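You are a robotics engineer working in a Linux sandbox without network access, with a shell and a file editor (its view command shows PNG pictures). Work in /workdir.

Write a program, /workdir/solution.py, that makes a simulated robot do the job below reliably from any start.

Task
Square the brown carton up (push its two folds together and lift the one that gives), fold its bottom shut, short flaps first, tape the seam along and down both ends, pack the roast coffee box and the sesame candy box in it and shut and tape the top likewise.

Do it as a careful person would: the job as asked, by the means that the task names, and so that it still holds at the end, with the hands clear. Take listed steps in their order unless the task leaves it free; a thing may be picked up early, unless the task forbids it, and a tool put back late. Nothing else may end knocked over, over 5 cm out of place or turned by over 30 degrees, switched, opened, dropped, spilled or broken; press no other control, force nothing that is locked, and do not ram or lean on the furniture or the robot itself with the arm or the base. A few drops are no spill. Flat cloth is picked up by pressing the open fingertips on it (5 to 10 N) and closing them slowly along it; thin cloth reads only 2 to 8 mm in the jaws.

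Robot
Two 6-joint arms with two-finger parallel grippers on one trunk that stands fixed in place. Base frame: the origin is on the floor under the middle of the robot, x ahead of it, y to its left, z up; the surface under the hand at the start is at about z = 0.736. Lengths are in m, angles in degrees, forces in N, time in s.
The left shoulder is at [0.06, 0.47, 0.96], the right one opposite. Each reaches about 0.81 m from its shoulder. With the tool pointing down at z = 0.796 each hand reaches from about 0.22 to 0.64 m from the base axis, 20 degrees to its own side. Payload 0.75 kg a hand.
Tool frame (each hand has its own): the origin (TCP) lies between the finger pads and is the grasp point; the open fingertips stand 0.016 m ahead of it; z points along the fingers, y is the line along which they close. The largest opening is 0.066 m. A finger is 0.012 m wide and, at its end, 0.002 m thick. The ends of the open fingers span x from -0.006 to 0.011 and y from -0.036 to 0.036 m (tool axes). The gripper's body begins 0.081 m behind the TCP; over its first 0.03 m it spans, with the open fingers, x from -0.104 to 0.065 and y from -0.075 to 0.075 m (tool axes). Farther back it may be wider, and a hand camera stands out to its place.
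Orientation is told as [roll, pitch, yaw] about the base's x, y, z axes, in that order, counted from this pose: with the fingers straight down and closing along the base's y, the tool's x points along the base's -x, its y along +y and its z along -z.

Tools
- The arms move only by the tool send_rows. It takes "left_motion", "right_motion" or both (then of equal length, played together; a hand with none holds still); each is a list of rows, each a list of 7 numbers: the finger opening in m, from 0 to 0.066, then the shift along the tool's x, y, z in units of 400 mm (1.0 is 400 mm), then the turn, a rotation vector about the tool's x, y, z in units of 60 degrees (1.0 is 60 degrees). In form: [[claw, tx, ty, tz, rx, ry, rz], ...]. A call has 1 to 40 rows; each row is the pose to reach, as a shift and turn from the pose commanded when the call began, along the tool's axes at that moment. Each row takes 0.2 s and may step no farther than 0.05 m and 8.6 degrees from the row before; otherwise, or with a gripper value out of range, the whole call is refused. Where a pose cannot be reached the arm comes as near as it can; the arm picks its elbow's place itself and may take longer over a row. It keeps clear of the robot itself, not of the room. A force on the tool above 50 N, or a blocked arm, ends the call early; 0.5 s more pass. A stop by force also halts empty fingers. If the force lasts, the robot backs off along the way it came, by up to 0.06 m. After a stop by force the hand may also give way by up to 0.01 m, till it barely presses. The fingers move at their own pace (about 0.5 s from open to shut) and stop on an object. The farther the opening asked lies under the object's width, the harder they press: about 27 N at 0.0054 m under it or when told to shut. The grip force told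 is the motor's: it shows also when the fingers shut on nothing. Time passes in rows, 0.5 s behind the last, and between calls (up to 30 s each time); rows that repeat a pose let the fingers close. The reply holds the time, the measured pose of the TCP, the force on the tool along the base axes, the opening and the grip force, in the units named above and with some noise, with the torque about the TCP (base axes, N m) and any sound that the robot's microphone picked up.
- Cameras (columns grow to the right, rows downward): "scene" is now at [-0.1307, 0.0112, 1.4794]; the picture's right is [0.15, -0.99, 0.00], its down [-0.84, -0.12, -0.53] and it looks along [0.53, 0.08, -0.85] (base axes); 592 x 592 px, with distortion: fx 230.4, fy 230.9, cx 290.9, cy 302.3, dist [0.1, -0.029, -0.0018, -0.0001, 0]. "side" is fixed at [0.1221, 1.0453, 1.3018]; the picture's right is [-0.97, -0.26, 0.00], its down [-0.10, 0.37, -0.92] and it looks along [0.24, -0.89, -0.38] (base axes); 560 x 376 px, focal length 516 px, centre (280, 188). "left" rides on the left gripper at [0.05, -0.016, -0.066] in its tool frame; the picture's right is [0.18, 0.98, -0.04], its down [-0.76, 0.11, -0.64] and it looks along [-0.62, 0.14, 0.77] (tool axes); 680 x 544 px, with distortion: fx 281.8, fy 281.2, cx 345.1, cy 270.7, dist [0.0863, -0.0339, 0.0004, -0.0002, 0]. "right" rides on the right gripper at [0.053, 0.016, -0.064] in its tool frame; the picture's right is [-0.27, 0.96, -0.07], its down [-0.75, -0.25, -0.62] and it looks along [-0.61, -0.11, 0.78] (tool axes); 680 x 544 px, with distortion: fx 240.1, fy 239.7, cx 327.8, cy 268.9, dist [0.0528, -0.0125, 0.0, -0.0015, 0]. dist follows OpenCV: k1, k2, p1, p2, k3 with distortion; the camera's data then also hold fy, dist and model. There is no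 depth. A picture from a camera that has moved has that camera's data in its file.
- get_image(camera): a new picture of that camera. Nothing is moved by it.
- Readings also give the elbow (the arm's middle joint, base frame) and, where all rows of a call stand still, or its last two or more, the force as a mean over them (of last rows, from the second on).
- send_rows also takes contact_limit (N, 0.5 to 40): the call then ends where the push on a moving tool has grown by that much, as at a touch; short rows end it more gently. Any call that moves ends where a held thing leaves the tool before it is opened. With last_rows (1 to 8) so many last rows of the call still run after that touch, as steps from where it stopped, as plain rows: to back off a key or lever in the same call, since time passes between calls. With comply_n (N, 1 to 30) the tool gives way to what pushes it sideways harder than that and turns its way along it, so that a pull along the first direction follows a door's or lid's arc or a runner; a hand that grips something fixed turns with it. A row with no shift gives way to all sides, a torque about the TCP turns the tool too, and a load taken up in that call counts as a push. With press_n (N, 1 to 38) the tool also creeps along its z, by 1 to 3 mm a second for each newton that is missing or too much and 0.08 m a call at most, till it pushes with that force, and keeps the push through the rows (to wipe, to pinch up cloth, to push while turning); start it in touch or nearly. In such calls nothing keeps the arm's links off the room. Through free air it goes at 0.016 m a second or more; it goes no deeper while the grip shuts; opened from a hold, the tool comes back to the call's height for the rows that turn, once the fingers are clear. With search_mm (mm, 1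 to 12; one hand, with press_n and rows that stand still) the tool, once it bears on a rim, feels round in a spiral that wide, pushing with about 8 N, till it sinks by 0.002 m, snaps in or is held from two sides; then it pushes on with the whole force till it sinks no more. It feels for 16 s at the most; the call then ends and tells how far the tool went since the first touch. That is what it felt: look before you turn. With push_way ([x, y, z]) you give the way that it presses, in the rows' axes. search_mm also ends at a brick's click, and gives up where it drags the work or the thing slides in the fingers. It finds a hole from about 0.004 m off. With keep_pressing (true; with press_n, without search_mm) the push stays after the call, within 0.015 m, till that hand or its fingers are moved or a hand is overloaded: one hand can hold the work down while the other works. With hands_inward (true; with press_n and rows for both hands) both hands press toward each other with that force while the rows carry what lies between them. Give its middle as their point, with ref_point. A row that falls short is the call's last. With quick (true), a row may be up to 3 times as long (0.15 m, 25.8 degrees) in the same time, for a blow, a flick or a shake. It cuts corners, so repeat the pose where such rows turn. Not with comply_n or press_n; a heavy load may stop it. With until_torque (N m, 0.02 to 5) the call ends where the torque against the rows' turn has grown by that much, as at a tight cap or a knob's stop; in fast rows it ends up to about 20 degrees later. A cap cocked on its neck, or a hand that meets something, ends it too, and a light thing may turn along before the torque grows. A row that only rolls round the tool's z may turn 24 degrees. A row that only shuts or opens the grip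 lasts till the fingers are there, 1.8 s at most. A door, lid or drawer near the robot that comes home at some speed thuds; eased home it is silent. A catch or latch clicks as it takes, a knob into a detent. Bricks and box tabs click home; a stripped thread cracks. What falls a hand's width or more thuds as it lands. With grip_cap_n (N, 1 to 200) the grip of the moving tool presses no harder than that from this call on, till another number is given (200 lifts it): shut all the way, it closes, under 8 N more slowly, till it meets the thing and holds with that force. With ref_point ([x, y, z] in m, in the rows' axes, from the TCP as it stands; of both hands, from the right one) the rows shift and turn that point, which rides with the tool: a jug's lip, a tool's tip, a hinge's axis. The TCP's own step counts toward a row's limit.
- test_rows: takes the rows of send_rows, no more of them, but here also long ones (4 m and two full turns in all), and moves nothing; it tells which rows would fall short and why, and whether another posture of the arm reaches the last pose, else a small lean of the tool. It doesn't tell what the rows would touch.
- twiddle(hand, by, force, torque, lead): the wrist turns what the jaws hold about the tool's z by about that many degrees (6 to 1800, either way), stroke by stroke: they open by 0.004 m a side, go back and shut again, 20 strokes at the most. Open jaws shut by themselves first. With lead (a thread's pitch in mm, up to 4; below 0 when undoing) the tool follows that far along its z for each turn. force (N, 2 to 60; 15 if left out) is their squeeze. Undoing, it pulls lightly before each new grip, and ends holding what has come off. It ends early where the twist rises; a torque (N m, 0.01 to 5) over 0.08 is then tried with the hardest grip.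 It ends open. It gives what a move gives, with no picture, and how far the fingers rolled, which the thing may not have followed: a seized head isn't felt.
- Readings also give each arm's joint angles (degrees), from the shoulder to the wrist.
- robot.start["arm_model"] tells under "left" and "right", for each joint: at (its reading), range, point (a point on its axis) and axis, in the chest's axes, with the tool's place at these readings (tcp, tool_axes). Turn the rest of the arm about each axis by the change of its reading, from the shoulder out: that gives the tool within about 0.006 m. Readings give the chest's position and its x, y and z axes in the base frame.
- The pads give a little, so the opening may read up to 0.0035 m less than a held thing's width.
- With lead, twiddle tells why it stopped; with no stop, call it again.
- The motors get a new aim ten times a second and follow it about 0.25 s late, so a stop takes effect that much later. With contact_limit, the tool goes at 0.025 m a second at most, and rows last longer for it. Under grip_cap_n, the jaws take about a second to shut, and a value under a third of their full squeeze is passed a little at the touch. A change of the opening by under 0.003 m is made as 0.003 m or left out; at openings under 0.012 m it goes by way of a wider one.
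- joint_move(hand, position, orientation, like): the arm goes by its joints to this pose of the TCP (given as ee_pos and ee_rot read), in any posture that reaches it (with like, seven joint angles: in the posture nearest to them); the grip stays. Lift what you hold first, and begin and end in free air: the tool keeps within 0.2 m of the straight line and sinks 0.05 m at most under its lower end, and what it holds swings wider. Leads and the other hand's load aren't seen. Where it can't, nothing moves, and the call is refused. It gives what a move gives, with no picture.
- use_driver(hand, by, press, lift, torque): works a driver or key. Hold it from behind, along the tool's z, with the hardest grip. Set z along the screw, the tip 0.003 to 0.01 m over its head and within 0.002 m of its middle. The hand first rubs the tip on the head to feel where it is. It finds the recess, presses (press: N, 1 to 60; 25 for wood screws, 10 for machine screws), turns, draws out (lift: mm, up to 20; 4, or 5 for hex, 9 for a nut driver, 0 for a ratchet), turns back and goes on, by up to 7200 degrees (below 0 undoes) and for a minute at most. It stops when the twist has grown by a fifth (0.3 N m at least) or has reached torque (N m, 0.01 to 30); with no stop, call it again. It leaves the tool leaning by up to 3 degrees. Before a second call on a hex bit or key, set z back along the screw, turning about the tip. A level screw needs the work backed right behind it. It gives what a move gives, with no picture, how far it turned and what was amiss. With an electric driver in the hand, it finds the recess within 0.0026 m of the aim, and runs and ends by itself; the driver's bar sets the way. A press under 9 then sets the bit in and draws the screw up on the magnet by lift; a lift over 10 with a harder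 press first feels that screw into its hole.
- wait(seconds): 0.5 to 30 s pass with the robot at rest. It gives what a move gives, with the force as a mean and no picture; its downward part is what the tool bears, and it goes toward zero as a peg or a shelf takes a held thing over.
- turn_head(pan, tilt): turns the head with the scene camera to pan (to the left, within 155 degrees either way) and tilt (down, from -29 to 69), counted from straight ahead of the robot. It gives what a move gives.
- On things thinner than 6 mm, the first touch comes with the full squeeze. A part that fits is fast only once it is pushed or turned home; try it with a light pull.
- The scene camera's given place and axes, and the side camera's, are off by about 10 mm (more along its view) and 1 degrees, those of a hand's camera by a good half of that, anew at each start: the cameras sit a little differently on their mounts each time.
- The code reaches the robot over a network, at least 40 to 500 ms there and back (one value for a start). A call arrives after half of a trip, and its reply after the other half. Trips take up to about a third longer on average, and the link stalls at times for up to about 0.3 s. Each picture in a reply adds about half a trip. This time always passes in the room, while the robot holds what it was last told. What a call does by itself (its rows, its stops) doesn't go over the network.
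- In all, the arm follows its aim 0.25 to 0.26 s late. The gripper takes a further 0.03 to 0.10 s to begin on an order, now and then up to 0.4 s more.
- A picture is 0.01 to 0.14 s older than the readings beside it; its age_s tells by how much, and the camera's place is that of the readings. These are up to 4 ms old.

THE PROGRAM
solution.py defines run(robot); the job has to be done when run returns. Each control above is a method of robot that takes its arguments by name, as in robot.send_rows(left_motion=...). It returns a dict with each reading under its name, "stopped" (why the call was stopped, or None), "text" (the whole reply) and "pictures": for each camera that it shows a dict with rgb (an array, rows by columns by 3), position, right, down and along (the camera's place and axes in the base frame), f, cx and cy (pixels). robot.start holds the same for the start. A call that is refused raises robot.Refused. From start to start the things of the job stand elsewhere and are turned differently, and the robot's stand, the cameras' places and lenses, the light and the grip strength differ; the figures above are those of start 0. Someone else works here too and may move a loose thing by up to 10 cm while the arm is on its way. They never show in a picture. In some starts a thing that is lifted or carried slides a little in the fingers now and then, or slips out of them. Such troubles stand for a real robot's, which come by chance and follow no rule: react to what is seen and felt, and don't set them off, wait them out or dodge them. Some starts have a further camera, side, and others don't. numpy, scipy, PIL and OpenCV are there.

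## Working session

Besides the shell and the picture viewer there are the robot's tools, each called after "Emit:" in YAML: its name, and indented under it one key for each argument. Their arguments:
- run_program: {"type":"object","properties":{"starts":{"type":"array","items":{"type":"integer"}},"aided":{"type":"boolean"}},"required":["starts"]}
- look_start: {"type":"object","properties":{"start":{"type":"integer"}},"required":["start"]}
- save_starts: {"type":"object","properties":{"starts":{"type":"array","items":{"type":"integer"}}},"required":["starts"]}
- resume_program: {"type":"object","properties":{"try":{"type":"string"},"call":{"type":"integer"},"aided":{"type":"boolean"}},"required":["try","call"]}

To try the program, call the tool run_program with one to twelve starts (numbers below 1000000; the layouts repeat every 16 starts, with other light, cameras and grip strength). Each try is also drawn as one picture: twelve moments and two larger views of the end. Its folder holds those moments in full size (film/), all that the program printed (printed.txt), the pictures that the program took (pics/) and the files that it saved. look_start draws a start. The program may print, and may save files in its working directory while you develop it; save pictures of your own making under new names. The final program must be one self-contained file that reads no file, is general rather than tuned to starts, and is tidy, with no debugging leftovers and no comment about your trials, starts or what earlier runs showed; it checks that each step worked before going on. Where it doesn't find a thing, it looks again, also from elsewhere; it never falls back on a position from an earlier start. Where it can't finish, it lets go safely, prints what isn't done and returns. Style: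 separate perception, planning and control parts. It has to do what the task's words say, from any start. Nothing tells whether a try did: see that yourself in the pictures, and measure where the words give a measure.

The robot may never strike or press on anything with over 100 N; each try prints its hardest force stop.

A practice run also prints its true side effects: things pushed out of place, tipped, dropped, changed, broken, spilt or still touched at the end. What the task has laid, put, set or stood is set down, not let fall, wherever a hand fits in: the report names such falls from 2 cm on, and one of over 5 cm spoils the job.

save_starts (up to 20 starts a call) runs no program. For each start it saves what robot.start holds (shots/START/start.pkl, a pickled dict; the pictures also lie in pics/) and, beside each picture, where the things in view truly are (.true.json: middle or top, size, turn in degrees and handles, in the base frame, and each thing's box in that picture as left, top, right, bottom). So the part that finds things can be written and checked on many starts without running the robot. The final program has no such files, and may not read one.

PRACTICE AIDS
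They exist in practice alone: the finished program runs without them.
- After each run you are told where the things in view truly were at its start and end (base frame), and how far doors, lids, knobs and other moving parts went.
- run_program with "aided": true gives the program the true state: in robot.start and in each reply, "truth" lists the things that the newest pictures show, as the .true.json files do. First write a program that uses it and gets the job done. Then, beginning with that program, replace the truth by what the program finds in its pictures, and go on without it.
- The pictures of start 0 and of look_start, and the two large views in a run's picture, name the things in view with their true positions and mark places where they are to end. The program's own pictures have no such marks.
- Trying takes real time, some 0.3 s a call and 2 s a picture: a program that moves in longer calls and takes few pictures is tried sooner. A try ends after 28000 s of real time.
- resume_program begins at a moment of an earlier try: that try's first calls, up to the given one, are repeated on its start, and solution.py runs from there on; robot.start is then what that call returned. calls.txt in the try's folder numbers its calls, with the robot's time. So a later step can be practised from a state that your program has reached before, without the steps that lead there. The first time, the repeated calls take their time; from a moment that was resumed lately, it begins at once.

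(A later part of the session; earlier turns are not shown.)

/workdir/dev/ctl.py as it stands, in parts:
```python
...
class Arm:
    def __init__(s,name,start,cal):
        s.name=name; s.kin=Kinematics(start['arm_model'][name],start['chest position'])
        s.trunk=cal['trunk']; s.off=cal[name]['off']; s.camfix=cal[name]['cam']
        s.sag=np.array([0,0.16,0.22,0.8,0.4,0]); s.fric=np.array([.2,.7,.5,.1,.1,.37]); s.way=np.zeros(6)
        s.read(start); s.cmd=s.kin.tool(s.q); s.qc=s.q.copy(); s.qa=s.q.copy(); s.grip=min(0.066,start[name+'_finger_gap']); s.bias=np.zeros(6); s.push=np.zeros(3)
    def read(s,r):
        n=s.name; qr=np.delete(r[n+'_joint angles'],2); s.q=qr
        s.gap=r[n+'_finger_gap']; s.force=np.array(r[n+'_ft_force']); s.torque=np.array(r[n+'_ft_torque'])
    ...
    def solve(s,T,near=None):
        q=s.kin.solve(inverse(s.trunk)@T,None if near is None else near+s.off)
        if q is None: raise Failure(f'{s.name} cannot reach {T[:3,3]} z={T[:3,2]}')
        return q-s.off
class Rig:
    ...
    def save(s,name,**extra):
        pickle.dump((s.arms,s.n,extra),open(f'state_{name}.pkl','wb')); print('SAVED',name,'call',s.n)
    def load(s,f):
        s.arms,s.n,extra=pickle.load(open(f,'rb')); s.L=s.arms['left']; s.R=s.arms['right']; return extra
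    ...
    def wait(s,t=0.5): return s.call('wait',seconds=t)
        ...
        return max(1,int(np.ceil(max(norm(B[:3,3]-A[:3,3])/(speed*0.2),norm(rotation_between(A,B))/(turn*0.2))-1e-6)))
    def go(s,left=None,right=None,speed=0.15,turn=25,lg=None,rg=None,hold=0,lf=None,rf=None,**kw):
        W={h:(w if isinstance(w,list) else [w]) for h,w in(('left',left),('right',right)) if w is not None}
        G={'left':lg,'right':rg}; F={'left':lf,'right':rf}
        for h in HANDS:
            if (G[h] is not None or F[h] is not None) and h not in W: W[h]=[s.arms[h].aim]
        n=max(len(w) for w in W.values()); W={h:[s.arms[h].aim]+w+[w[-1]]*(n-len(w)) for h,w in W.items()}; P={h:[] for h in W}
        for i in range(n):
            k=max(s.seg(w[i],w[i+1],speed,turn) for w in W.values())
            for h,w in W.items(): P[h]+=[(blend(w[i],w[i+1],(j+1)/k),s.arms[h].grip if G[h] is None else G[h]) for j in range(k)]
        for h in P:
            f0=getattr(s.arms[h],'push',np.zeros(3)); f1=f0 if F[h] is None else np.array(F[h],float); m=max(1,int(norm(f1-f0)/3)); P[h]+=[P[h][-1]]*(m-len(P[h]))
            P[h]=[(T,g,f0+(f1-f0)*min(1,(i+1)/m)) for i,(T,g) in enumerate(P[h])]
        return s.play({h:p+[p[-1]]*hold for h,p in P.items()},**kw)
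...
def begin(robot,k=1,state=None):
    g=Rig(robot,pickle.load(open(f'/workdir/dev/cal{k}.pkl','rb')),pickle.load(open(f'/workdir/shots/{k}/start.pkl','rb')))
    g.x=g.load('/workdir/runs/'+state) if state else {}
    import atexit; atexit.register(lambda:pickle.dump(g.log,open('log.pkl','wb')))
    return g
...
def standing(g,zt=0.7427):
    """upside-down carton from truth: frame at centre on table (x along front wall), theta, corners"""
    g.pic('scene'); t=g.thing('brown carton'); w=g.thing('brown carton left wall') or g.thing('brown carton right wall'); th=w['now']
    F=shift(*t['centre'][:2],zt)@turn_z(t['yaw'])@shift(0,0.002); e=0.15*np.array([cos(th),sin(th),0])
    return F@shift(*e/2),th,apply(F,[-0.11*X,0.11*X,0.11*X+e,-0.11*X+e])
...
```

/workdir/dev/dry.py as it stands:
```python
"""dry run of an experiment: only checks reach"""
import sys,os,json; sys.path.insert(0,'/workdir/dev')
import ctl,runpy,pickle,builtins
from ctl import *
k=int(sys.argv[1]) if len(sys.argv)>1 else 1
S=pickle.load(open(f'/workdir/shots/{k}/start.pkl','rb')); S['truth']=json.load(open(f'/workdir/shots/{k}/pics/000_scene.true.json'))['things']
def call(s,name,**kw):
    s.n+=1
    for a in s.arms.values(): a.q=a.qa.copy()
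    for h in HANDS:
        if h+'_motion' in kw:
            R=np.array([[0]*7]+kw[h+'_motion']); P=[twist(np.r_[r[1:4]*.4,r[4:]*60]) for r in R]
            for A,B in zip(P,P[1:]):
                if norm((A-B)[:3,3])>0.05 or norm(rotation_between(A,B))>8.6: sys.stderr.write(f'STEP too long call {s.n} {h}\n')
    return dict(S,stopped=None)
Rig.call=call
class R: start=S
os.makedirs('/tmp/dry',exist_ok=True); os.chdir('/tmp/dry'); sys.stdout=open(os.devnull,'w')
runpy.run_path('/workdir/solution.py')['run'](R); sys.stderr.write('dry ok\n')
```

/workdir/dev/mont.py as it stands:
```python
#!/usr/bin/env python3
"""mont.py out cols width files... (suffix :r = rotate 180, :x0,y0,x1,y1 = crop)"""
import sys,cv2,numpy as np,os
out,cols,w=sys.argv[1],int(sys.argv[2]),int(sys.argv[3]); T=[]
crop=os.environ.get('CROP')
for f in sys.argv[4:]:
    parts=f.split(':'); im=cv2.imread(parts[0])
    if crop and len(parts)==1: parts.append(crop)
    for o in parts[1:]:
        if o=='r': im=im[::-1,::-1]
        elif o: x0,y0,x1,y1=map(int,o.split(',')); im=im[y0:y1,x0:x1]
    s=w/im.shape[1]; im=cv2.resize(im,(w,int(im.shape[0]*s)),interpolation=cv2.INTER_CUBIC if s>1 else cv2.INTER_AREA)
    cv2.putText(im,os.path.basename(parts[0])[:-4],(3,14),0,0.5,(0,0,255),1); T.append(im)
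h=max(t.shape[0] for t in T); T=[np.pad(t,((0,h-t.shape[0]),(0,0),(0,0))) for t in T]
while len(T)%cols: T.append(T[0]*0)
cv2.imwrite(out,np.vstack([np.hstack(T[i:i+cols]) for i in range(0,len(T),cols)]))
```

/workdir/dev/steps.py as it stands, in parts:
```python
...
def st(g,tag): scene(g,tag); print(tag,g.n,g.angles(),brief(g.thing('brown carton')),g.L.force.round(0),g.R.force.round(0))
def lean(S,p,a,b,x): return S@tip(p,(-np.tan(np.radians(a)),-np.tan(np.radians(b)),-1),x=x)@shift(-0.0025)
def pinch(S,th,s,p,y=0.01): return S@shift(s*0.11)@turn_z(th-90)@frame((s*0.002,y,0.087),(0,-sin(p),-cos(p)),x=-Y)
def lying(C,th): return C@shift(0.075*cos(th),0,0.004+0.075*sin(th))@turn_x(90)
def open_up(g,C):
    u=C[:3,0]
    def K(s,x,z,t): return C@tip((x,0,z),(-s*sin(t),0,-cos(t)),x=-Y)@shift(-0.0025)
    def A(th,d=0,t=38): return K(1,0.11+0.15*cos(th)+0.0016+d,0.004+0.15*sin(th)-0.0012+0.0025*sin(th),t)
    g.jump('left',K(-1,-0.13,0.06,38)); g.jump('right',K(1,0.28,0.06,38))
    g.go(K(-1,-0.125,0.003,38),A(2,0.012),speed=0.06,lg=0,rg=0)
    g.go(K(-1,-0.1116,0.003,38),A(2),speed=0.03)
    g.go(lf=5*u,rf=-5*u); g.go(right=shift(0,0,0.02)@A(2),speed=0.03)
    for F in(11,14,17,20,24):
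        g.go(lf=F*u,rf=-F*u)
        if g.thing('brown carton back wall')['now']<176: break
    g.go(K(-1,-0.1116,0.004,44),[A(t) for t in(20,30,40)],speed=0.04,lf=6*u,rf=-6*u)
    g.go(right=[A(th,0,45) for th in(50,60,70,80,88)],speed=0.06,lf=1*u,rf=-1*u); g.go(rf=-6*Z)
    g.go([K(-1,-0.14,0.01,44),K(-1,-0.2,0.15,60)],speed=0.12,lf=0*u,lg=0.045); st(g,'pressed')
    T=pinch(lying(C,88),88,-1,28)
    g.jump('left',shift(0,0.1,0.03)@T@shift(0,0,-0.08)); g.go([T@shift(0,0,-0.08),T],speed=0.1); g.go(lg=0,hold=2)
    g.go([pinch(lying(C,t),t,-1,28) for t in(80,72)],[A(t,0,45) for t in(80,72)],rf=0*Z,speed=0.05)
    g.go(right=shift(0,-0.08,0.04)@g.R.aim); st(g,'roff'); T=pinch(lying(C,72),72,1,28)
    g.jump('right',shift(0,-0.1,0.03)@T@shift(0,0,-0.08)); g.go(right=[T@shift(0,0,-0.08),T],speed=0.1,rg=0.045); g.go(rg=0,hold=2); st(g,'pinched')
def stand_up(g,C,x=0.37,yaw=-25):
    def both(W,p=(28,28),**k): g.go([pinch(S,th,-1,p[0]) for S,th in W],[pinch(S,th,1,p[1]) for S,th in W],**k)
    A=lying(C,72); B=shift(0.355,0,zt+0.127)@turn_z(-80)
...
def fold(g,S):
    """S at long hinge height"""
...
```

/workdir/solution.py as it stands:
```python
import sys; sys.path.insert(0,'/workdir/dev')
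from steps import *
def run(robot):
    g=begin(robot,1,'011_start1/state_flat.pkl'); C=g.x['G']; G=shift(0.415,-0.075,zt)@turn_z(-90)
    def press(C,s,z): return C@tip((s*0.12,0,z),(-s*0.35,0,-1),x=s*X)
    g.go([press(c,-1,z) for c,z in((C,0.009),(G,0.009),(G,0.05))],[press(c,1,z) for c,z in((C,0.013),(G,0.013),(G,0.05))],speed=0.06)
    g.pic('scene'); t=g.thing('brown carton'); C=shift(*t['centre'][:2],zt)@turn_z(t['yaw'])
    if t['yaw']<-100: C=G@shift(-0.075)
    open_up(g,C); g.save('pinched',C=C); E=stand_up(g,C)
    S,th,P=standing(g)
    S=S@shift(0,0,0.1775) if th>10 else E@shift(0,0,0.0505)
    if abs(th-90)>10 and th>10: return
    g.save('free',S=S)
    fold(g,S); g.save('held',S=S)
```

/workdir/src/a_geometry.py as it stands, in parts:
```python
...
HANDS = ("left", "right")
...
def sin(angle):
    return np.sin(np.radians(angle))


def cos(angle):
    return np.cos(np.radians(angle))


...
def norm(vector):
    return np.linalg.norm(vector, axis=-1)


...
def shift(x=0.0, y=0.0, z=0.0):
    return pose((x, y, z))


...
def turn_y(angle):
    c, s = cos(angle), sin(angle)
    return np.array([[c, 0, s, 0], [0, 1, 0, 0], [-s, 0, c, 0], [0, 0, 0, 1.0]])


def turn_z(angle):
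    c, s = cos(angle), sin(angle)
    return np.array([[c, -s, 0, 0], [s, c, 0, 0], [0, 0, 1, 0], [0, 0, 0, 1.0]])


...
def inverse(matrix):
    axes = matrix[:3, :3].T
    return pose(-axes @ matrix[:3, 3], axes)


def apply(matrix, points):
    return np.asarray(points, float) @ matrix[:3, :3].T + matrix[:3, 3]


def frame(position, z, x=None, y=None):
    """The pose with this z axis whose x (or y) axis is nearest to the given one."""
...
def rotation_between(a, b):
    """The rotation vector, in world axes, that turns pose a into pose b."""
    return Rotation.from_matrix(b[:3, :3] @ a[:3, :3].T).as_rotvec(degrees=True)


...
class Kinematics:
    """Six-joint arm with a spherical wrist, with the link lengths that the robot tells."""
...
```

```bash
cd /workdir && cat > /tmp/t.py <<'E'
import sys; sys.path.insert(0,'/workdir/dev')
from steps import *
class R: start=pickle.load(open('/workdir/shots/1/start.pkl','rb'))
g=begin(R,1)
C=shift(0.415,-0.075,zt)@turn_z(-90)@shift(-0.075)
for h,s,th in(('left',-1,88),('right',1,72)):
  for p in (28,35):
    T=pinch(lying(C,th),th,s,p)
    for P in (shift(0,-s*0.1,0.03)@T@shift(0,0,-0.08),shift(0,-s*0.05,0.03)@T@shift(0,0,-0.06),T@shift(0,0,-0.08),T@shift(0,0,-0.06),T@shift(0,0,-0.04),T):
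        print(h,p,P[:3,3],g.arms[h].kin.solve(P))
E
cd /tmp && python3 t.py; cat /workdir/runs/021_start1/solution.py
```

```text
left 28 [0.257 0.208 0.899] [ 85.479   9.129 138.632 -76.893  64.833 141.697]
left 28 [0.275 0.158 0.89 ] [ 83.009  17.13  127.803 -77.489  64.124 138.305]
left 28 [0.257 0.108 0.869] [ 86.713  26.222 116.855 -73.914  66.692 136.919]
left 28 [0.275 0.108 0.86 ] [ 83.958  27.821 116.581 -76.526  64.779 137.868]
left 28 [0.293 0.108 0.85 ] [ 81.227  29.53  116.048 -79.165  62.999 138.781]
left 28 [0.328 0.109 0.832] [ 75.879  33.23  114.217 -84.405  59.812 140.406]
left 35 [0.262 0.207 0.908] [ 81.71    4.019 136.931 -70.706  59.529 131.034]
left 35 [0.279 0.158 0.896] [ 80.092  13.113 126.36  -70.918  59.037 129.017]
left 35 [0.262 0.107 0.878] [ 83.951  22.16  115.939 -67.793  61.901 128.569]
left 35 [0.279 0.108 0.866] [ 81.423  24.048 115.731 -70.244  59.748 129.685]
left 35 [0.295 0.108 0.855] [ 78.923  26.055 115.266 -72.756  57.753 130.805]
left 35 [0.328 0.109 0.832] [ 74.04   30.367 113.57  -77.838  54.222 132.948]
right 28 [ 0.257 -0.25   0.893] [ 83.739   2.576 153.964 -92.847  59.647 173.82 ]
right 28 [ 0.275 -0.197  0.884] [ 81.007  11.134 143.01  -93.935  58.367 171.11 ]
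right 28 [ 0.257 -0.15   0.863] [ 85.88   20.206 133.584 -89.312  60.494 170.629]
right 28 [ 0.275 -0.147  0.854] [ 82.516  22.426 132.491 -93.017  59.062 171.966]
right 28 [ 0.293 -0.144  0.845] [ 79.268  24.706 131.121 -96.597  57.789 173.164]
right 28 [ 0.328 -0.138  0.827] None
right 35 [ 0.262 -0.252  0.901] [ 77.972  -5.91  154.128 -90.386  49.84  162.702]
right 35 [ 0.279 -0.199  0.89 ] [ 76.821   4.837 143.485 -91.462  49.237 162.852]
right 35 [ 0.262 -0.152  0.871] [ 82.167  14.008 134.992 -87.473  52.01  163.762]
right 35 [ 0.279 -0.149  0.86 ] [ 79.066  16.812 133.781 -91.422  50.435 165.786]
right 35 [ 0.295 -0.145  0.849] [ 76.101  19.662 132.294 -95.242  49.091 167.676]
right 35 [ 0.328 -0.138  0.827] [  70.605   25.415  128.541 -102.259   46.925  170.844]
import sys; sys.path.insert(0,'/workdir/dev')
from ctl import *
def run(robot):
    g=begin(robot,1,'019_start1/state_pressed.pkl'); zt=0.7427; C=g.x['C']; u=C[:3,0]
    def st(tag): scene(g,tag); print(tag,g.n,g.angles(),brief(g.thing('brown carton')),g.L.force.round(0),g.R.force.round(0),g.L.gap,g.R.gap)
    M=C@shift(-0.002,0,0.079)
    H={s:frame((s*0.112,-0.085,0.02),(0,cos(28),-sin(28)),x=-Z) for s in(-1,1)}
    g.go(left=shift(0,0,0.08)@g.L.aim,lg=0.045)
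    g.jump('left',shift(0,0.1,0.03)@M@H[-1]@shift(0,0,-0.08))
    g.go([M@H[-1]@shift(0,0,-0.08),M@H[-1]],speed=0.08); g.go(lg=0,hold=2); st('lgrip')
    g.go(right=shift(0,-0.04,0.04)@g.R.aim,rf=0*Z,speed=0.06); st('roff')
    g.go(right=shift(0,-0.05,0)@g.R.aim,rg=0.045)
    g.jump('right',shift(0,-0.1,0.03)@M@H[1]@shift(0,0,-0.08))
    g.go(right=[M@H[1]@shift(0,0,-0.08),M@H[1]],speed=0.08); g.go(rg=0,hold=2); st('rgrip')
    def both(W,psi=0,d=0,**k): g.go(*[[shift(0,0,d)@w@turn_y(psi/2)@shift(s*0.11)@turn_y(-psi)@shift(-s*0.11)@H[s] for w in W] for s in(-1,1)],**k)
    both([shift(-0.03*a/90,-0.033,0.08)@M@turn_x(-a) for a in(15,45,70,90)],speed=0.08); st('turned')
    w=shift(-0.03,-0.033,0.048)@M@turn_x(-90); both([w],speed=0.04); st('down')
    g.save('stand',C=C,M=w,H=H)
    for psi in(0,20,40,60):
        both([shift(0,0,0.005)@w],psi/2); both([shift(0,0,0.005)@w],psi); st(f'over{psi}')
        both([shift(0,0,0.005)@w],psi/2); both([w],0); g.go(lg=0.05,rg=0.05,hold=8); st(f'free{psi}'); g.go(lg=0,rg=0,hold=2)
```

```bash
cd /workdir && python3 - <<'E'
s=open('dev/steps.py').read()
s=s.replace("T=pinch(lying(C,72),72,1,28)","T=pinch(lying(C,72),72,1,38)").replace("def both(W,p=(28,28),**k)","def both(W,p=(28,38),**k)")
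open('dev/steps.py','w').write(s)
E
python3 dev/dry.py 2>&1 | tail -12
```

```text
STEP too long call 62 right
dry ok
```

```bash
cd /workdir && python3 - <<'E'
s=open('dev/dry.py').read()
s=s.replace("sys.stderr.write(f'STEP too long call {s.n} {h}\\n')","import traceback; sys.stderr.write(f'STEP too long call {s.n} {h} {norm((A-B)[:3,3]):.3f} {norm(rotation_between(A,B)):.1f} '+str([(os.path.basename(f.filename),f.lineno) for f in traceback.extract_stack()[1:-3]])+'\\n')")
open('dev/dry.py','w').write(s)
E
python3 dev/dry.py 2>&1 | tail -12
```

```text
STEP too long call 62 right 0.051 2.2 [('solution.py', 14), ('steps.py', 40)]
dry ok
```

```bash
cd /workdir && sed -i 's/def go(s,left=None,right=None,speed=0.15/def go(s,left=None,right=None,speed=0.12/' dev/ctl.py && python3 dev/dry.py 2>&1 | tail -12
```

```text
dry ok
```

Emit:
resume_program:
  try: "runs/011_start1"
  call: 18
  aided: true

```text
start 1: the program ran to its end; ended at 113 s after 40 calls; force stops 0; side effects: gift carton front bottom is still touched; picture: runs/027_start1/film.png
truly, at the start (base frame, m): brown carton middle [0.355, -0.009, 0.745], turned -109.0 degrees; roast coffee box middle [0.574, 0.076, 0.774], turned 138.0 degrees; brown carton inside top [0.313, 0.005, 0.821], turned -109.0 degrees; sesame candy box middle [0.395, 0.201, 0.764], turned 95.0 degrees; brown carton back wall middle [0.307, -0.152, 0.754], turned to 178.0 degrees (shut 90.0, open 0.0); brown carton back top flap middle [0.392, -0.18, 0.754], turned to 0.0 degrees (shut 90.0, open 0.0); brown carton back bottom flap middle [0.223, -0.123, 0.754], turned to 0.0 degrees (shut 90.0, open 0.0); brown carton front top flap middle [0.439, -0.038, 0.745], turned to 0.0 degrees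 (shut 90.0, open 0.0); brown carton left wall middle [0.366, 0.024, 0.751], turned to 2.0 degrees (shut 90.0, open 0.0); brown carton front bottom flap middle [0.271, 0.019, 0.745], turned to 0.0 degrees (shut 90.0, open 0.0); brown carton left top flap middle [0.447, -0.003, 0.751], turned to 0.0 degrees (shut 90.0, open 0.0); brown carton left bottom flap middle [0.286, 0.051, 0.751], turned to 0.0 degrees (shut 90.0, open 0.0); red tape gun middle [0.488, -0.407, 0.772], turned 14.0 degrees
truly, at the end (base frame, m): brown carton middle [0.368, -0.031, 0.869], turned -14.0 degrees; roast coffee box middle [0.499, 0.419, 0.774], turned 138.0 degrees; sesame candy box middle [0.356, 0.47, 0.764], turned 95.0 degrees; brown carton left bottom flap middle [0.311, 0.043, 0.959], turned to 8.0 degrees (shut 90.0, open 0.0); brown carton right bottom flap middle [0.523, -0.008, 0.96], turned to 1.2 degrees (shut 90.0, open 0.0); brown carton left wall middle [0.309, 0.055, 0.875], turned to 62.7 degrees (shut 90.0, open 0.0); brown carton right wall middle [0.526, -0.001, 0.875], turned to 62.7 degrees (shut 90.0, open 0.0); brown carton front bottom flap middle [0.365, -0.04, 0.957], turned to -1.5 degrees (shut 90.0, open 0.0); brown carton back bottom flap middle [0.465, 0.078, 0.97], turned to -1.4 degrees (shut 90.0, open 0.0); brown carton back wall middle [0.467, 0.085, 0.881], turned to 117.3 degrees (shut 90.0, open 0.0); brown carton left top flap middle [0.31, 0.063, 0.791], turned to -1.1 degrees (shut 90.0, open 0.0); brown carton right top flap middle [0.527, 0.007, 0.791], turned to 1.3 degrees (shut 90.0, open 0.0); brown carton front top flap middle [0.37, -0.022, 0.78], turned to 1.6 degrees (shut 90.0, open 0.0); brown carton back top flap middle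 [0.469, 0.093, 0.793], turned to 0.0 degrees (shut 90.0, open 0.0); carton leaflet middle [0.757, -0.111, 0.876], turned -88.0 degrees; red tape gun middle [0.488, -0.407, 0.772], turned 14.0 degrees
truly, parts that move: brown carton back wall turns from 90 (shut) to 0 (open) degrees: 178 at the start, 74.9 to 178 on the way, 117.3 at the end; brown carton back top flap turns from 90 (shut) to 0 (open) degrees: 0 at the start, 0 to 0 on the way, 0 at the end; brown carton back bottom flap turns from 90 (shut) to 0 (open) degrees: 0 at the start, -8 to 0.4 on the way, -1.4 at the end; brown carton front top flap turns from 90 (shut) to 0 (open) degrees: 0 at the start, 0 to 10.7 on the way, 1.6 at the end; brown carton left wall turns from 90 (shut) to 0 (open) degrees: 2 at the start, 2 to 105.1 on the way, 62.7 at the end; brown carton front bottom flap turns from 90 (shut) to 0 (open) degrees: 0 at the start, -2.6 to 0.7 on the way, -1.5 at the end; brown carton left top flap turns from 90 (shut) to 0 (open) degrees: 0 at the start, -1.2 to 0 on the way, -1.1 at the end; brown carton left bottom flap turns from 90 (shut) to 0 (open) degrees: 0 at the start, -3.4 to 22.3 on the way, 8 at the end
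pressed 33 bbf=0 btf=0 bw=84 fbf=0 ftf=0 lbf=0 ltf=0 lw=96 rbf=-0 rtf=-0 ([0.406, -0.017, 0.745], -89.0, 0) [ 5. -2. -3.] [-4. -2.  8.]
  ! 35 {'left hand out of reach, approached as far as the arm can': "row 8 (row 8: the arm would meet the robot's body; short by 0.016 m and 0.0 degrees)"}
  ! 37 {'left hand out of reach, approached as far as the arm can': "row 2 (row 2: the arm would meet the robot's body; short by 0.007 m and 4.0 degrees)"}
roff 39 bbf=0 btf=0 bw=94 fbf=0 ftf=0 lbf=-2 ltf=-0 lw=86 rbf=-0 rtf=-0 ([0.404, -0.002, 0.745], -90.0, 0) [0. 4. 3.] [ 5.  2. -1.]
  ! 42 {'stopped': 'stopped in row 2 (left hand): the held thing left the tool; the commanded pose is now the measured one'}
pinched 43 bbf=0 btf=0 bw=110 fbf=1 ftf=1 lbf=1 ltf=0 lw=70 rbf=0 rw=70 ([0.427, 0.012, 0.745], -88.0, 1) [ 0. -1. -1.] [-0.  0. -1.]
SAVED pinched call 43
down 46 bbf=-3 btf=0 bw=102 fbf=-2 ftf=10 lbf=22 ltf=-1 lw=78 rbf=2 rtf=2 rw=78 ([0.352, 0.012, 0.854], -89.0, 67) [1. 1. 7.] [ 8.  1. 22.]
  ! 47 {'right hand out of reach, approached as far as the arm can': 'row 1 (row 1: the arm is stretched; short by 0.0 m and 3.0 degrees)'}
pivot 50 bbf=0 btf=0 bw=115 fbf=-2 ftf=2 lbf=10 ltf=-1 lw=65 rtf=1 rw=65 ([0.354, 0.012, 0.858], -75.0, 66) [0. 1. 3.] [4. 4. 0.]
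over 53 bbf=-8 btf=0 bw=75 fbf=-2 ftf=2 lbf=18 ltf=-1 lw=105 rbf=-3 rtf=1 rw=105 ([0.359, -0.023, 0.866], -62.0, 75) [ 2. -2.  2.] [-2. -5. -0.]
yawed 55 bbf=-1 btf=0 bw=101 fbf=-2 ftf=2 lbf=9 ltf=-1 lw=79 rbf=3 rtf=1 rw=79 ([0.364, -0.032, 0.867], -16.0, 78) [-0.  0.  2.] [-2. -3.  0.]
SAVED yawed call 55
free 57 bbf=-1 btf=0 bw=117 fbf=-2 ftf=2 lbf=8 ltf=-1 lw=63 rbf=1 rtf=1 rw=63 ([0.368, -0.031, 0.869], -14.0, 85) [0. 1. 1.] [-1. -1.  3.]
```

```bash
cd /workdir/runs/027_start1 && CROP=150,150,450,400 python3 ../../dev/mont.py /workdir/view/a.png 4 400 shot_pressed.png shot_roff.png shot_pinched.png shot_down.png shot_pivot.png shot_over.png shot_yawed.png shot_free.png; tail -30 calls.txt | cut -c1-150
```

```text
29 50.5 s send_rows
30 53.9 s send_rows
31 54.9 s send_rows
32 57.3 s send_rows
33 57.4 s get_image
34 61.6 s joint_move
35 63.8 s send_rows
36 65.2 s send_rows
37 66.2 s send_rows
38 67.5 s send_rows
39 67.6 s get_image
40 71.2 s joint_move
41 73.8 s send_rows
42 75.1 s send_rows
43 75.2 s get_image
44 80.6 s send_rows
45 81.6 s send_rows
46 81.7 s get_image
47 83.6 s send_rows
48 86.8 s send_rows
49 88.1 s send_rows
50 88.2 s get_image
51 91.9 s send_rows
52 107.4 s wait
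53 107.5 s get_image
54 109.8 s send_rows
55 109.8 s get_image
56 112.3 s send_rows
57 112.4 s get_image
58 112.5 s get_image
```

View /workdir/view/a.png

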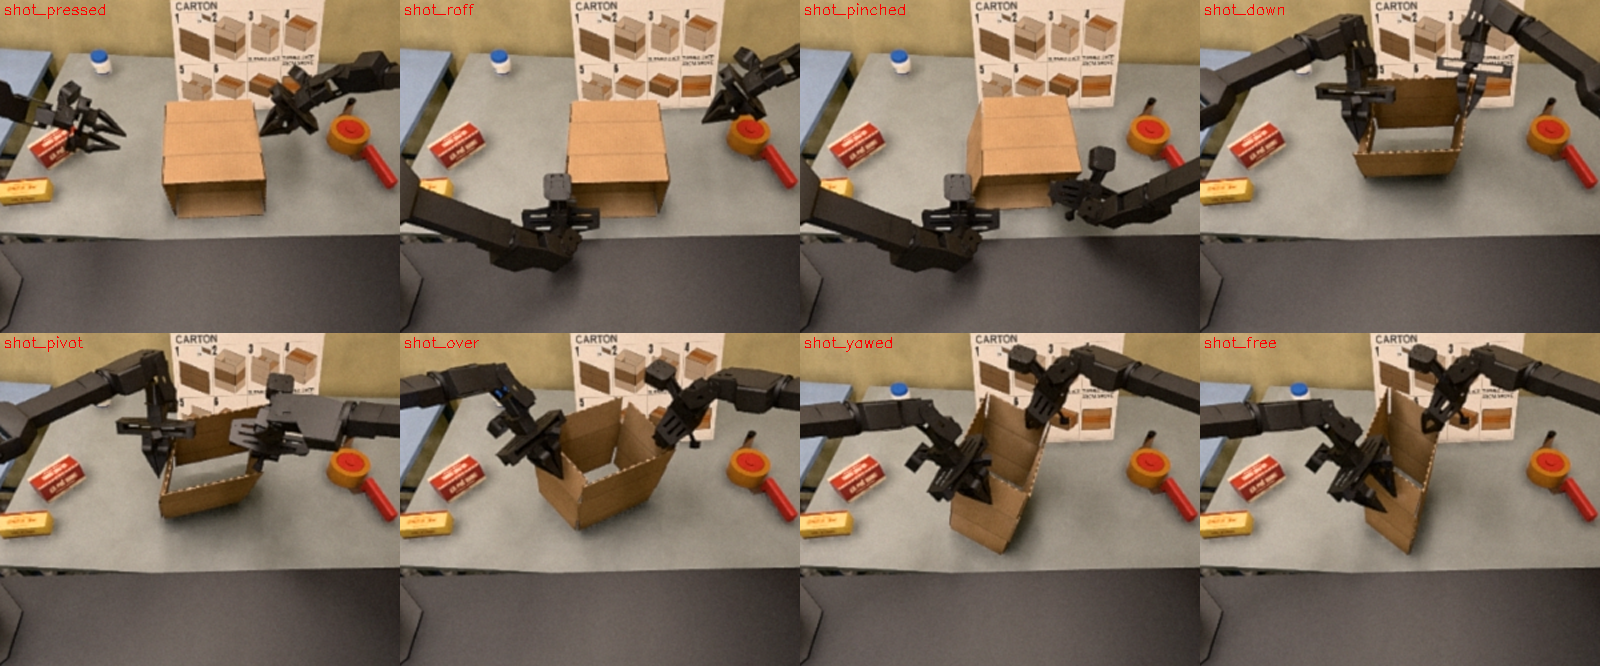

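```bash
cd /workdir
cat > dev/coll.py <<'E'
"""design-time clearance model"""
from ctl import *
from scipy.spatial import cKDTree
def boxpts(lo,hi,d=0.004):
    ax=[np.linspace(a,b,max(2,int((b-a)/d)+2)) for a,b in zip(lo,hi)]; G=np.stack(np.meshgrid(*ax,indexing='ij'),-1)
    m=np.ones(G.shape[:3],bool); m[1:-1,1:-1,1:-1]=False; return G[m]
def finger():
    P=[]
    for z in np.linspace(0.016,-0.072,30):
        x0=np.interp(-z,[-.016,.048,.055,.072],[-.003,-.028,-.019,-.019]); x1=np.interp(-z,[-.016,.048,.055,.072],[.008,.028,.019,.019])
        y1=np.interp(-z,[-.016,.03,.05,.072],[.002,.022,.027,.027]); y0=(0.016-z)*0.084
        P+=[(x,y,z) for x in np.linspace(x0,x1,9) for y in(y0,y1)]
    return np.array(P)
FI=finger(); RAIL=np.r_[boxpts((-.025,-.075,-.098),(.025,.075,-.072)),boxpts((-.038,-.02,-.135),(.02,.02,-.072))]; D4=boxpts((-.11,-.023,-.135),(-.057,.023,-.091))
WR=np.array([(0.035*cos(a),0.035*sin(a),z) for a in range(0,360,12) for z in np.arange(-.235,-.135,.005)])
def hand(T,gap,side):
    s=-1 if side=='left' else 1; F=FI+[0,gap/2,0]; F=np.r_[F,F*[1,-1,1]]; t=F[:,2]>0.006
    return {k:apply(T,v) for k,v in dict(tip=F[t],fing=F[~t],rail=RAIL,d405=D4,cam=boxpts((.043,s*.016-.012,-.092),(.067,s*.016+.012,-.064)),wrist=WR).items()}
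def panels(S,th=90,up=(0,0,0,0),down=(0,0,0,0)):
    """S: centre of the walls, x along the front wall; angles: left,right,front,back"""
    e=0.075*np.array([cos(th),sin(th),0]); out={}
    for i,(n,p,a,w,h) in enumerate((('L',-0.11*X,th-90,.075,.0465),('R',0.11*X,th+90,.075,.0465),('F',-e,90,.11,.0505),('B',e,-90,.11,.0505))):
        W=S@shift(*p)@turn_z(a)@shift(-0.002); out[n]=(W,np.array([.002,w,h]))
        out[n+'up']=(W@shift(0,0,h)@turn_y(up[i])@shift(0,0,.0383),np.array([.002,w-.002,.0383]))
        out[n+'dn']=(W@shift(0,0,-h)@turn_y(-down[i])@shift(0,0,-.0383),np.array([.002,w-.002,.0383]))
    return out
def sdf(P,B,h):
    q=np.abs(apply(inverse(B),P))-h; return norm(np.maximum(q,0))+np.minimum(q.max(1),0)
def report(H,PN,lim=0.015,zt=0.7427):
    o=[]; PN=dict(PN,table=(shift(0,0,zt-1),np.ones(3)),plate=(shift(-.82,0,.8165),np.array([1,1,.0165])))
    for k,P in H.items():
        for n,(B,h) in PN.items():
            d=sdf(P,B,h).min()
            if d<lim: o.append(f'{k}-{n} {d*1e3:.0f}')
    return ', '.join(o)
def between(A,B,lim=0.02):
    o=[]
    for k,P in A.items():
        t=cKDTree(P)
        for n,Q in B.items():
            d=t.query(Q,distance_upper_bound=lim)[0].min()
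            if d<lim: o.append(f'{k}/{n} {d*1e3:.0f}')
    return ', '.join(o)
_S=pickle.load(open('/workdir/shots/1/start.pkl','rb')); KIN={h:Kinematics(_S['arm_model'][h],_S['chest position']) for h in HANDS}
def reach(h,T):
    k=KIN[h]; q=k.solve(T); return f"{norm(T[:3,3]-T[:3,2]*k.hand-k.shoulder):.3f} {None if q is None else q.round().astype(int)}"
def check(tag,PN,L=None,R=None,lg=0,rg=0):
    o=[tag]; H={}
    for h,T,gp in(('left',L,lg),('right',R,rg)):
        if T is not None: H[h]=hand(T,gp,h); o.append(f'  {h[0]} {reach(h,T)} {report(H[h],PN)}')
    if len(H)==2 and between(*H.values()): o.append('  LR '+between(*H.values()))
    print('\n'.join(o))
E
cat > /tmp/t.py <<'E'
import sys; sys.path.insert(0,'/workdir/dev')
from coll import *; from steps import lean,zt
def lp(S,th,s,u,p):
    e=0.075*np.array([cos(th),sin(th),0])
    return S@frame(s*(e+0.002*Y)+[u,0,0.108],(sin(p),0,-cos(p)),x=-X)
for yaw,th in((-14,63),(-25,90),(-45,120),(-60,148)):
    S=shift(0.37,0,zt+0.127)@turn_z(yaw)
    check(f'{yaw} {th}',panels(S,th),lp(S,th,1,-0.05,25),lp(S,th,-1,0.04,0),0.004,0.004)
E
python3 /tmp/t.py
```

```text
-14 63
  l 0.485 [ 59  18  85 -20  60  52] tip-Bup -0, fing-Bup 1
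  r 0.546 [53 30 63  0 88 67] tip-Fup -0, fing-Fup 1
  LR rail/rail 5
-25 90
  l 0.454 [ 57  12  94 -16  54  40] tip-Bup -0, fing-Bup 1
  r 0.541 [51 29 65  0 87 76] tip-Fup -0, fing-Fup 1
-45 120
  l 0.431 [ 52   7 101  -4  47   9] tip-Bup -0, fing-Lup 11, fing-Bup 1
  r 0.532 [49 26 68  0 85 94] tip-Fup -0, fing-Fup 1
-60 148
  l 0.421 [ 48   5 103   7  47 -15] tip-Bup -0, fing-Lup -0, fing-Bup 1
  r 0.532 [ 48  26  69   0  85 108] tip-Fup -0, fing-Rup 14, fing-Fup 1
```

```bash
cd /workdir && cat > /tmp/t.py <<'E'
import sys; sys.path.insert(0,'/workdir/dev')
from coll import *; from steps import lean,zt
def pinch(S,th,s,p,y=0.0): return S@shift(s*0.11)@turn_z(th-90)@frame((s*0.002,y,0.103),(0,-sin(p),-cos(p)),x=-Y)
for yaw,th in((-90,60),(-80,90),(-90,120),(-100,148),(-60,100),(-25,90),(-14,63)):
    S=shift(0.37,0,zt+0.127)@turn_z(yaw)
    check(f'{yaw} {th}',panels(S,th),pinch(S,th,-1,0),pinch(S,th,1,-25),0.004,0.004)
S=shift(0.37,0,zt+0.127)@turn_z(-25); T=S@shift(0,0,0.0505)
def Ls(a,r,v=0.005): return lean(T,(-0.112+0.034+r*sin(a)-0.003*cos(a),v,-0.004+r*cos(a)+0.004*sin(a)),0,28-a/15,-Y)
def Rs(a,r,v=-0.02): return lean(T,(0.112-r*sin(a)+0.004*cos(a),v,-0.004+r*cos(a)+0.004*sin(a)),15+a/10,-45+a/4.5,-Y)
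for a in (0,35,60,80,100): check(f'short {a}',panels(S,90,(a,a*1.1,0,0)),Ls(a,.065),Rs(a*1.1,.05),0.066,0)
def Rl(b,r=0.05): return lean(T,(0.015,-0.077+r*sin(b)-0.005*cos(b),r*cos(b)+0.007*sin(b)),0,-62,-Y)
check('centred',panels(S,90,(95,110,0,0)),lean(T,(0,0.005,-0.016),0,22,-Y),Rs(110,.05),0.066,0)
for b in(0,25,50): check(f'long {b}',panels(S,90,(90,90,b,0)),lean(T,(0,0.005,-0.016),0,22,-Y),Rl(b),0.066,0)
def Ll(b,r=0.044): return lean(T,(-0.06,0.077-r*sin(b)+0.002*cos(b)-0.033,r*cos(b)+0.005*sin(b)),-35,0,-X)
for b in(0,50,90): check(f'long2 {b}',panels(S,90,(90,90,88,b)),Ll(b),Rl(88),0.066,0)
E
python3 /tmp/t.py
```

```text
-90 60
  l 0.520 [49 24 73  0 83 19] tip-Lup 0, fing-Lup 1
  r 0.504 [ 60  23  79 -25  79  94] tip-Rup -0, fing-Rup 1, cam-Fup 6
-80 90
  l 0.509 [51 22 77  0 81 61] tip-Lup -0, fing-Lup 1
  r 0.466 [ 54  15  91 -21  58  53] tip-Rup -0, fing-Rup 1, cam-Fup 9
-90 120
  l 0.519 [49 24 73  0 83 79] tip-Lup -0, fing-Lup 1
  r 0.440 [ 53  10  98 -13  50  29] tip-Rup -0, fing-Rup 1, fing-Fup 14, cam-Fup 10
-100 148
  l 0.531 [48 27 69  0 85 96] tip-Lup -0, fing-Lup 1, fing-Bup 12
  r 0.426 [ 52   7 102  -2  46   5] tip-Rup -0, fing-Rup 1, fing-Fup 0, cam-Fup 10
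-60 100
  l 0.499 [56 19 80  0 80 96] tip-Lup -0, fing-Lup 1
  r 0.480 [47 18 86 -4 51  8] tip-Rup -0, fing-Rup 1, cam-Fup 9
-25 90
  l 0.517 [ 64  23  74   0  82 129] tip-Lup -0, fing-Lup 1
  r 0.546 [ 43  33  62  10  62 -25] tip-Rup -0, fing-Rup 1, cam-Fup 9
-14 63
  l 0.530 [ 65  27  69   0  84 114] tip-Lup -0, fing-Lup 1
  r 0.559 [46 36 57  1 62 -3] tip-Rup -0, fing-Rup 1, cam-Fup 6
short 0
  l 0.488 [ 50  17  84  27  68 107] tip-Lup -0, fing-Lup 1
  r 0.483 [ 33  23  86  46  46 -51] tip-Rup -2, fing-Rup -2, fing-Fup 0
short 35
  l 0.520 [ 49  25  73  25  73 109] tip-Lup -1, fing-Lup 5
  r 0.500 [ 37  25  80  38  55 -39] tip-Rup -2, fing-Rup 2, fing-Fup -2
short 60
  l 0.533 [ 49  30  68  23  73 109] tip-Lup -1, fing-Lup 8
  r 0.513 [ 38  29  75  35  62 -35] tip-Rup -1, fing-Rup 8, fing-Fup 1, rail-Fup 1, cam-Fup 15
short 80
  l 0.536 [ 49  33  67  22  72 108] tip-Lup -0, fing-Lup 9, rail-Bup 0
  r 0.526 [ 39  33  71  34  67 -32] tip-Rup -1, fing-Rup 6, fing-Fup 5, rail-Fup -2, cam-Fup 10
  LR cam/rail 19
short 100
  l 0.532 [ 49  34  68  21  70 108] tip-Lup -0, fing-Lup 8, rail-Bup -2
  r 0.541 [ 38  39  65  33  73 -31] tip-Rup -1, fing-R 15, fing-Rup 3, fing-Fup 11, rail-Fup -2, cam-Fup 5
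centred
  l 0.542 [ 48  37  64  21  71 108] tip-Lup -2, tip-Rup 11, fing-Lup -0, rail-Bup -2
  r 0.541 [ 38  39  65  33  73 -31] tip-Rup -1, fing-R 15, fing-Rup 3, fing-Fup 11, rail-Fup -2, cam-Fup 5
  LR fing/fing 20, cam/rail 9
long 0
  l 0.542 [ 48  37  64  21  71 108] tip-Lup -2, tip-Rup -2, fing-Lup -2, fing-Rup -2, rail-Bup -2
  r 0.322 [  46    1  127  117   19 -128] tip-Fup 0, fing-Fup 9
long 25
  l 0.542 [ 48  37  64  21  71 108] tip-Lup -2, tip-Rup -2, fing-Lup -2, fing-Rup -2, rail-Bup -2
  r 0.341 [  47    5  123  117   17 -127] tip-Fup 3, fing-Fup 15
long 50
  l 0.542 [ 48  37  64  21  71 108] tip-Lup -2, tip-Rup -2, fing-Lup -2, fing-Rup -2, rail-Bup -2
  r 0.355 [  48    9  120  122   17 -131] tip-Fup 2, fing-Fup 12
long2 0
  l 0.429 [ 65   9 101 -31  46  57] tip-Bup 0, fing-Bup 1
  r 0.361 [ 49  15 118 -47 -19  37] tip-Fup 0, fing-Rup 13, fing-F 12, fing-Fup 3
long2 50
  l 0.445 [ 69  14  97 -33  47  61] tip-Bup -1, fing-Bup 6
  r 0.361 [ 49  15 118 -47 -19  37] tip-Fup 0, fing-Rup 13, fing-F 12, fing-Fup 3
long2 90
  l 0.443 [ 70  17  97 -35  45  66] tip-Lup 4, tip-Fup -2, tip-Bup -0, fing-Lup 12, fing-Fup 6, fing-Bup 8
  r 0.361 [ 49  15 118 -47 -19  37] tip-Fup 0, fing-Rup 13, fing-F 12, fing-Fup 3
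```

```bash
cd /workdir && cat > solution.py <<'E'
import sys; sys.path.insert(0,'/workdir/dev')
from steps import *
def pinch(S,th,s,p,y=0.0): return S@shift(s*0.11)@turn_z(th-90)@frame((s*0.002,y,0.103),(0,-sin(p),-cos(p)),x=-Y)
def run(robot):
    g=begin(robot,1,'027_start1/state_yawed.pkl'); up=shift(0,0,0.07)
    g.go(lg=0.045,rg=0.045,hold=3); g.go(up@g.L.aim,up@g.R.aim)
    S,th,P=standing(g); S=S@shift(0,0,0.127); st(g,'free')
    if th<10: S,th=shift(0.41,0.03,zt+0.127)@turn_z(-14),63
    def both(W,**k): g.go([pinch(S,th,-1,0) for S,th in W],[pinch(S,th,1,-25,0.01) for S,th in W],**k)
    g.go([up@pinch(S,th,-1,0),pinch(S,th,-1,0)]); g.go(lg=0,hold=2); g.go(shift(-0.04,-0.03,0)@g.L.aim,speed=0.05)
    S,th,P=standing(g); S=S@shift(0,0,0.127); st(g,'dragged')
    if th<10: S,th=shift(0.37,0.0,zt+0.127)@turn_z(-14),63
    T=pinch(S,th,1,-25,0.01); g.go(right=[T@shift(0,0,-0.06),T]); g.go(rg=0,hold=2); st(g,'pinched')
    E=shift(0.37,0,zt+0.131)
    both([(E@turn_z(-60),100),(E@turn_z(-85),125),(E@turn_z(-95),148)],speed=0.08); st(g,'over'); g.wait(15)
    both([(E@turn_z(-85),125),(E@turn_z(-60),100),(E@turn_z(-25),90),(shift(0,0,-0.004)@E@turn_z(-25),90)],speed=0.08); st(g,'yawed'); g.save('yawed')
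    g.go(lg=0.04,rg=0.04,hold=3); st(g,'square')
    S,th,P=standing(g)
    S=S@shift(0,0,0.1775) if th>10 else E@turn_z(-25)@shift(0,0,0.0465)
    if abs(th-90)>10 and th>10: return
    g.save('free',S=S)
    fold(g,S); g.save('held',S=S)
E
python3 dev/dry.py 2>&1 | tail -12
```

```text
dry ok
```

Emit:
resume_program:
  try: "runs/027_start1"
  call: 55
  aided: true

```text
start 1: the program ran to its end; ended at 179 s after 39 calls; force stops 0; side effects: gift carton left bottom is still touched; gift carton front bottom is still touched; picture: runs/028_start1/film.png
truly, at the start (base frame, m): brown carton middle [0.355, -0.009, 0.745], turned -109.0 degrees; roast coffee box middle [0.574, 0.076, 0.774], turned 138.0 degrees; brown carton inside top [0.313, 0.005, 0.821], turned -109.0 degrees; sesame candy box middle [0.395, 0.201, 0.764], turned 95.0 degrees; brown carton back wall middle [0.307, -0.152, 0.754], turned to 178.0 degrees (shut 90.0, open 0.0); brown carton back top flap middle [0.392, -0.18, 0.754], turned to 0.0 degrees (shut 90.0, open 0.0); brown carton back bottom flap middle [0.223, -0.123, 0.754], turned to 0.0 degrees (shut 90.0, open 0.0); brown carton front top flap middle [0.439, -0.038, 0.745], turned to 0.0 degrees (shut 90.0, open 0.0); brown carton left wall middle [0.366, 0.024, 0.751], turned to 2.0 degrees (shut 90.0, open 0.0); brown carton front bottom flap middle [0.271, 0.019, 0.745], turned to 0.0 degrees (shut 90.0, open 0.0); brown carton left top flap middle [0.447, -0.003, 0.751], turned to 0.0 degrees (shut 90.0, open 0.0); brown carton left bottom flap middle [0.286, 0.051, 0.751], turned to 0.0 degrees (shut 90.0, open 0.0); red tape gun middle [0.488, -0.407, 0.772], turned 14.0 degrees
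truly, at the end (base frame, m): brown carton middle [0.301, -0.023, 0.869], turned -1.0 degrees; roast coffee box middle [0.499, 0.419, 0.774], turned 138.0 degrees; brown carton inside top [0.303, 0.054, 0.914], turned -1.0 degrees; sesame candy box middle [0.356, 0.47, 0.764], turned 95.0 degrees; brown carton front bottom flap middle [0.301, -0.024, 0.958], turned to -2.4 degrees (shut 90.0, open 0.0); brown carton left bottom flap middle [0.224, 0.055, 0.939], turned to 54.0 degrees (shut 90.0, open 0.0); brown carton back bottom flap middle [0.308, 0.13, 0.958], turned to 1.4 degrees (shut 90.0, open 0.0); brown carton right bottom flap middle [0.413, 0.052, 0.954], turned to 4.9 degrees (shut 90.0, open 0.0); brown carton back wall middle [0.308, 0.131, 0.869], turned to 91.6 degrees (shut 90.0, open 0.0); brown carton right wall middle [0.417, 0.052, 0.869], turned to 88.4 degrees (shut 90.0, open 0.0); brown carton left wall middle [0.193, 0.056, 0.869], turned to 88.4 degrees (shut 90.0, open 0.0); brown carton front top flap middle [0.301, -0.022, 0.781], turned to 0.5 degrees (shut 90.0, open 0.0); brown carton right top flap middle [0.416, 0.052, 0.784], turned to 0.8 degrees (shut 90.0, open 0.0); brown carton back top flap middle [0.308, 0.13, 0.781], turned to 0.9 degrees (shut 90.0, open 0.0); brown carton left top flap middle [0.192, 0.056, 0.784], turned to -1.1 degrees (shut 90.0, open 0.0); red tape gun middle [0.488, -0.407, 0.772], turned 14.0 degrees
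truly, parts that move: brown carton back wall turns from 90 (shut) to 0 (open) degrees: 178 at the start, 45 to 178 on the way, 91.6 at the end; brown carton back top flap turns from 90 (shut) to 0 (open) degrees: 0 at the start, 0 to 0.9 on the way, 0.9 at the end; brown carton back bottom flap turns from 90 (shut) to 0 (open) degrees: 0 at the start, -8 to 2.2 on the way, 1.4 at the end; brown carton front top flap turns from 90 (shut) to 0 (open) degrees: 0 at the start, 0 to 10.7 on the way, 0.5 at the end; brown carton left wall turns from 90 (shut) to 0 (open) degrees: 2 at the start, 2 to 135 on the way, 88.4 at the end; brown carton front bottom flap turns from 90 (shut) to 0 (open) degrees: 0 at the start, -2.6 to 2.5 on the way, -2.4 at the end; brown carton left top flap turns from 90 (shut) to 0 (open) degrees: 0 at the start, -1.2 to 0 on the way, -1.1 at the end; brown carton left bottom flap turns from 90 (shut) to 0 (open) degrees: 0 at the start, -3.4 to 54 on the way, 54 at the end
free 59 bbf=-1 btf=0 bw=118 fbf=-2 ftf=2 lbf=8 ltf=-1 lw=62 rbf=1 rtf=1 rw=62 ([0.364, -0.036, 0.869], -20.0, 90) [ 0.  1. -4.] [-5. -4. -4.]
dragged 64 bbf=-1 btf=0 bw=118 fbf=-2 ftf=1 lbf=0 ltf=-1 lw=62 rbf=1 rtf=1 rw=62 ([0.324, -0.067, 0.872], -19.0, 90) [-4.  7. -3.] [-6. -5. -3.]
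pinched 67 bbf=-1 btf=0 bw=119 fbf=-2 ftf=1 lbf=0 ltf=-1 lw=61 rbf=-2 rtf=1 rw=61 ([0.323, -0.067, 0.871], -20.0, 90) [-4.  7. -3.] [-6. -5.  0.]
over 69 bbf=-1 btf=0 bw=45 fbf=-1 ftf=1 lbf=1 ltf=-1 lw=135 rbf=4 rw=135 ([0.316, -0.06, 0.871], -89.0, 91) [-10.   7.  -3.] [8. 5. 1.]
yawed 72 bbf=-1 btf=1 bw=90 fbf=-1 ftf=1 lbf=-0 ltf=-1 lw=90 rbf=1 rtf=1 rw=90 ([0.336, -0.071, 0.871], -25.0, 90) [ 1. -1.  2.] [-2. -1.  3.]
SAVED yawed call 72
square 74 bbf=-1 btf=1 bw=90 fbf=-1 ftf=1 lbf=5 ltf=-1 lw=90 rbf=1 rtf=1 rw=90 ([0.336, -0.071, 0.869], -25.0, 90) [ 1. -0.  2.] [ 0. -0. -1.]
SAVED free call 75
shorts 79 bbf=-2 btf=1 bw=94 fbf=-1 ftf=1 lbf=30 ltf=-1 lw=86 rbf=7 rtf=1 rw=86 ([0.285, -0.041, 0.869], -27.0, 90) [1. 0. 2.] [-8. -4. -2.]
centred 81 bbf=-2 btf=1 bw=94 fbf=-1 ftf=1 lbf=30 ltf=-1 lw=86 rbf=4 rtf=1 rw=86 ([0.288, -0.042, 0.871], -28.0, 90) [-7.  6.  2.] [-6. -6. -1.]
taken 83 bbf=-2 btf=1 bw=94 fbf=-1 ftf=1 lbf=30 ltf=-1 lw=86 rbf=4 rtf=1 rw=86 ([0.288, -0.043, 0.871], -28.0, 90) [-6.  5.  2.] [ 4.  2. -0.]
long50 85 bbf=2 btf=1 bw=90 fbf=2 ftf=1 lbf=30 ltf=-1 lw=90 rbf=5 rw=90 ([0.314, -0.001, 0.869], -39.0, 90) [-5.  5.  1.] [-4. -5.  2.]
leftout 88 bbf=2 btf=1 bw=92 fbf=2 ftf=1 lbf=30 ltf=-1 lw=88 rbf=5 rtf=1 rw=88 ([0.327, 0.005, 0.869], -33.0, 90) [ 5. -6.  2.] [-3. -5.  2.]
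both 92 bbf=1 btf=1 bw=92 fbf=-2 ftf=0 lbf=54 ltf=-1 lw=88 rbf=5 rtf=1 rw=88 ([0.302, -0.023, 0.869], -1.0, 90) [ 1. -2.  4.] [-2. -4.  2.]
held 94 bbf=1 btf=1 bw=92 fbf=-2 ftf=0 lbf=54 ltf=-1 lw=88 rbf=5 rtf=1 rw=88 ([0.301, -0.023, 0.869], -1.0, 90) [ 2. -2.  6.] [ 4.  4. -1.]
SAVED held call 94
```

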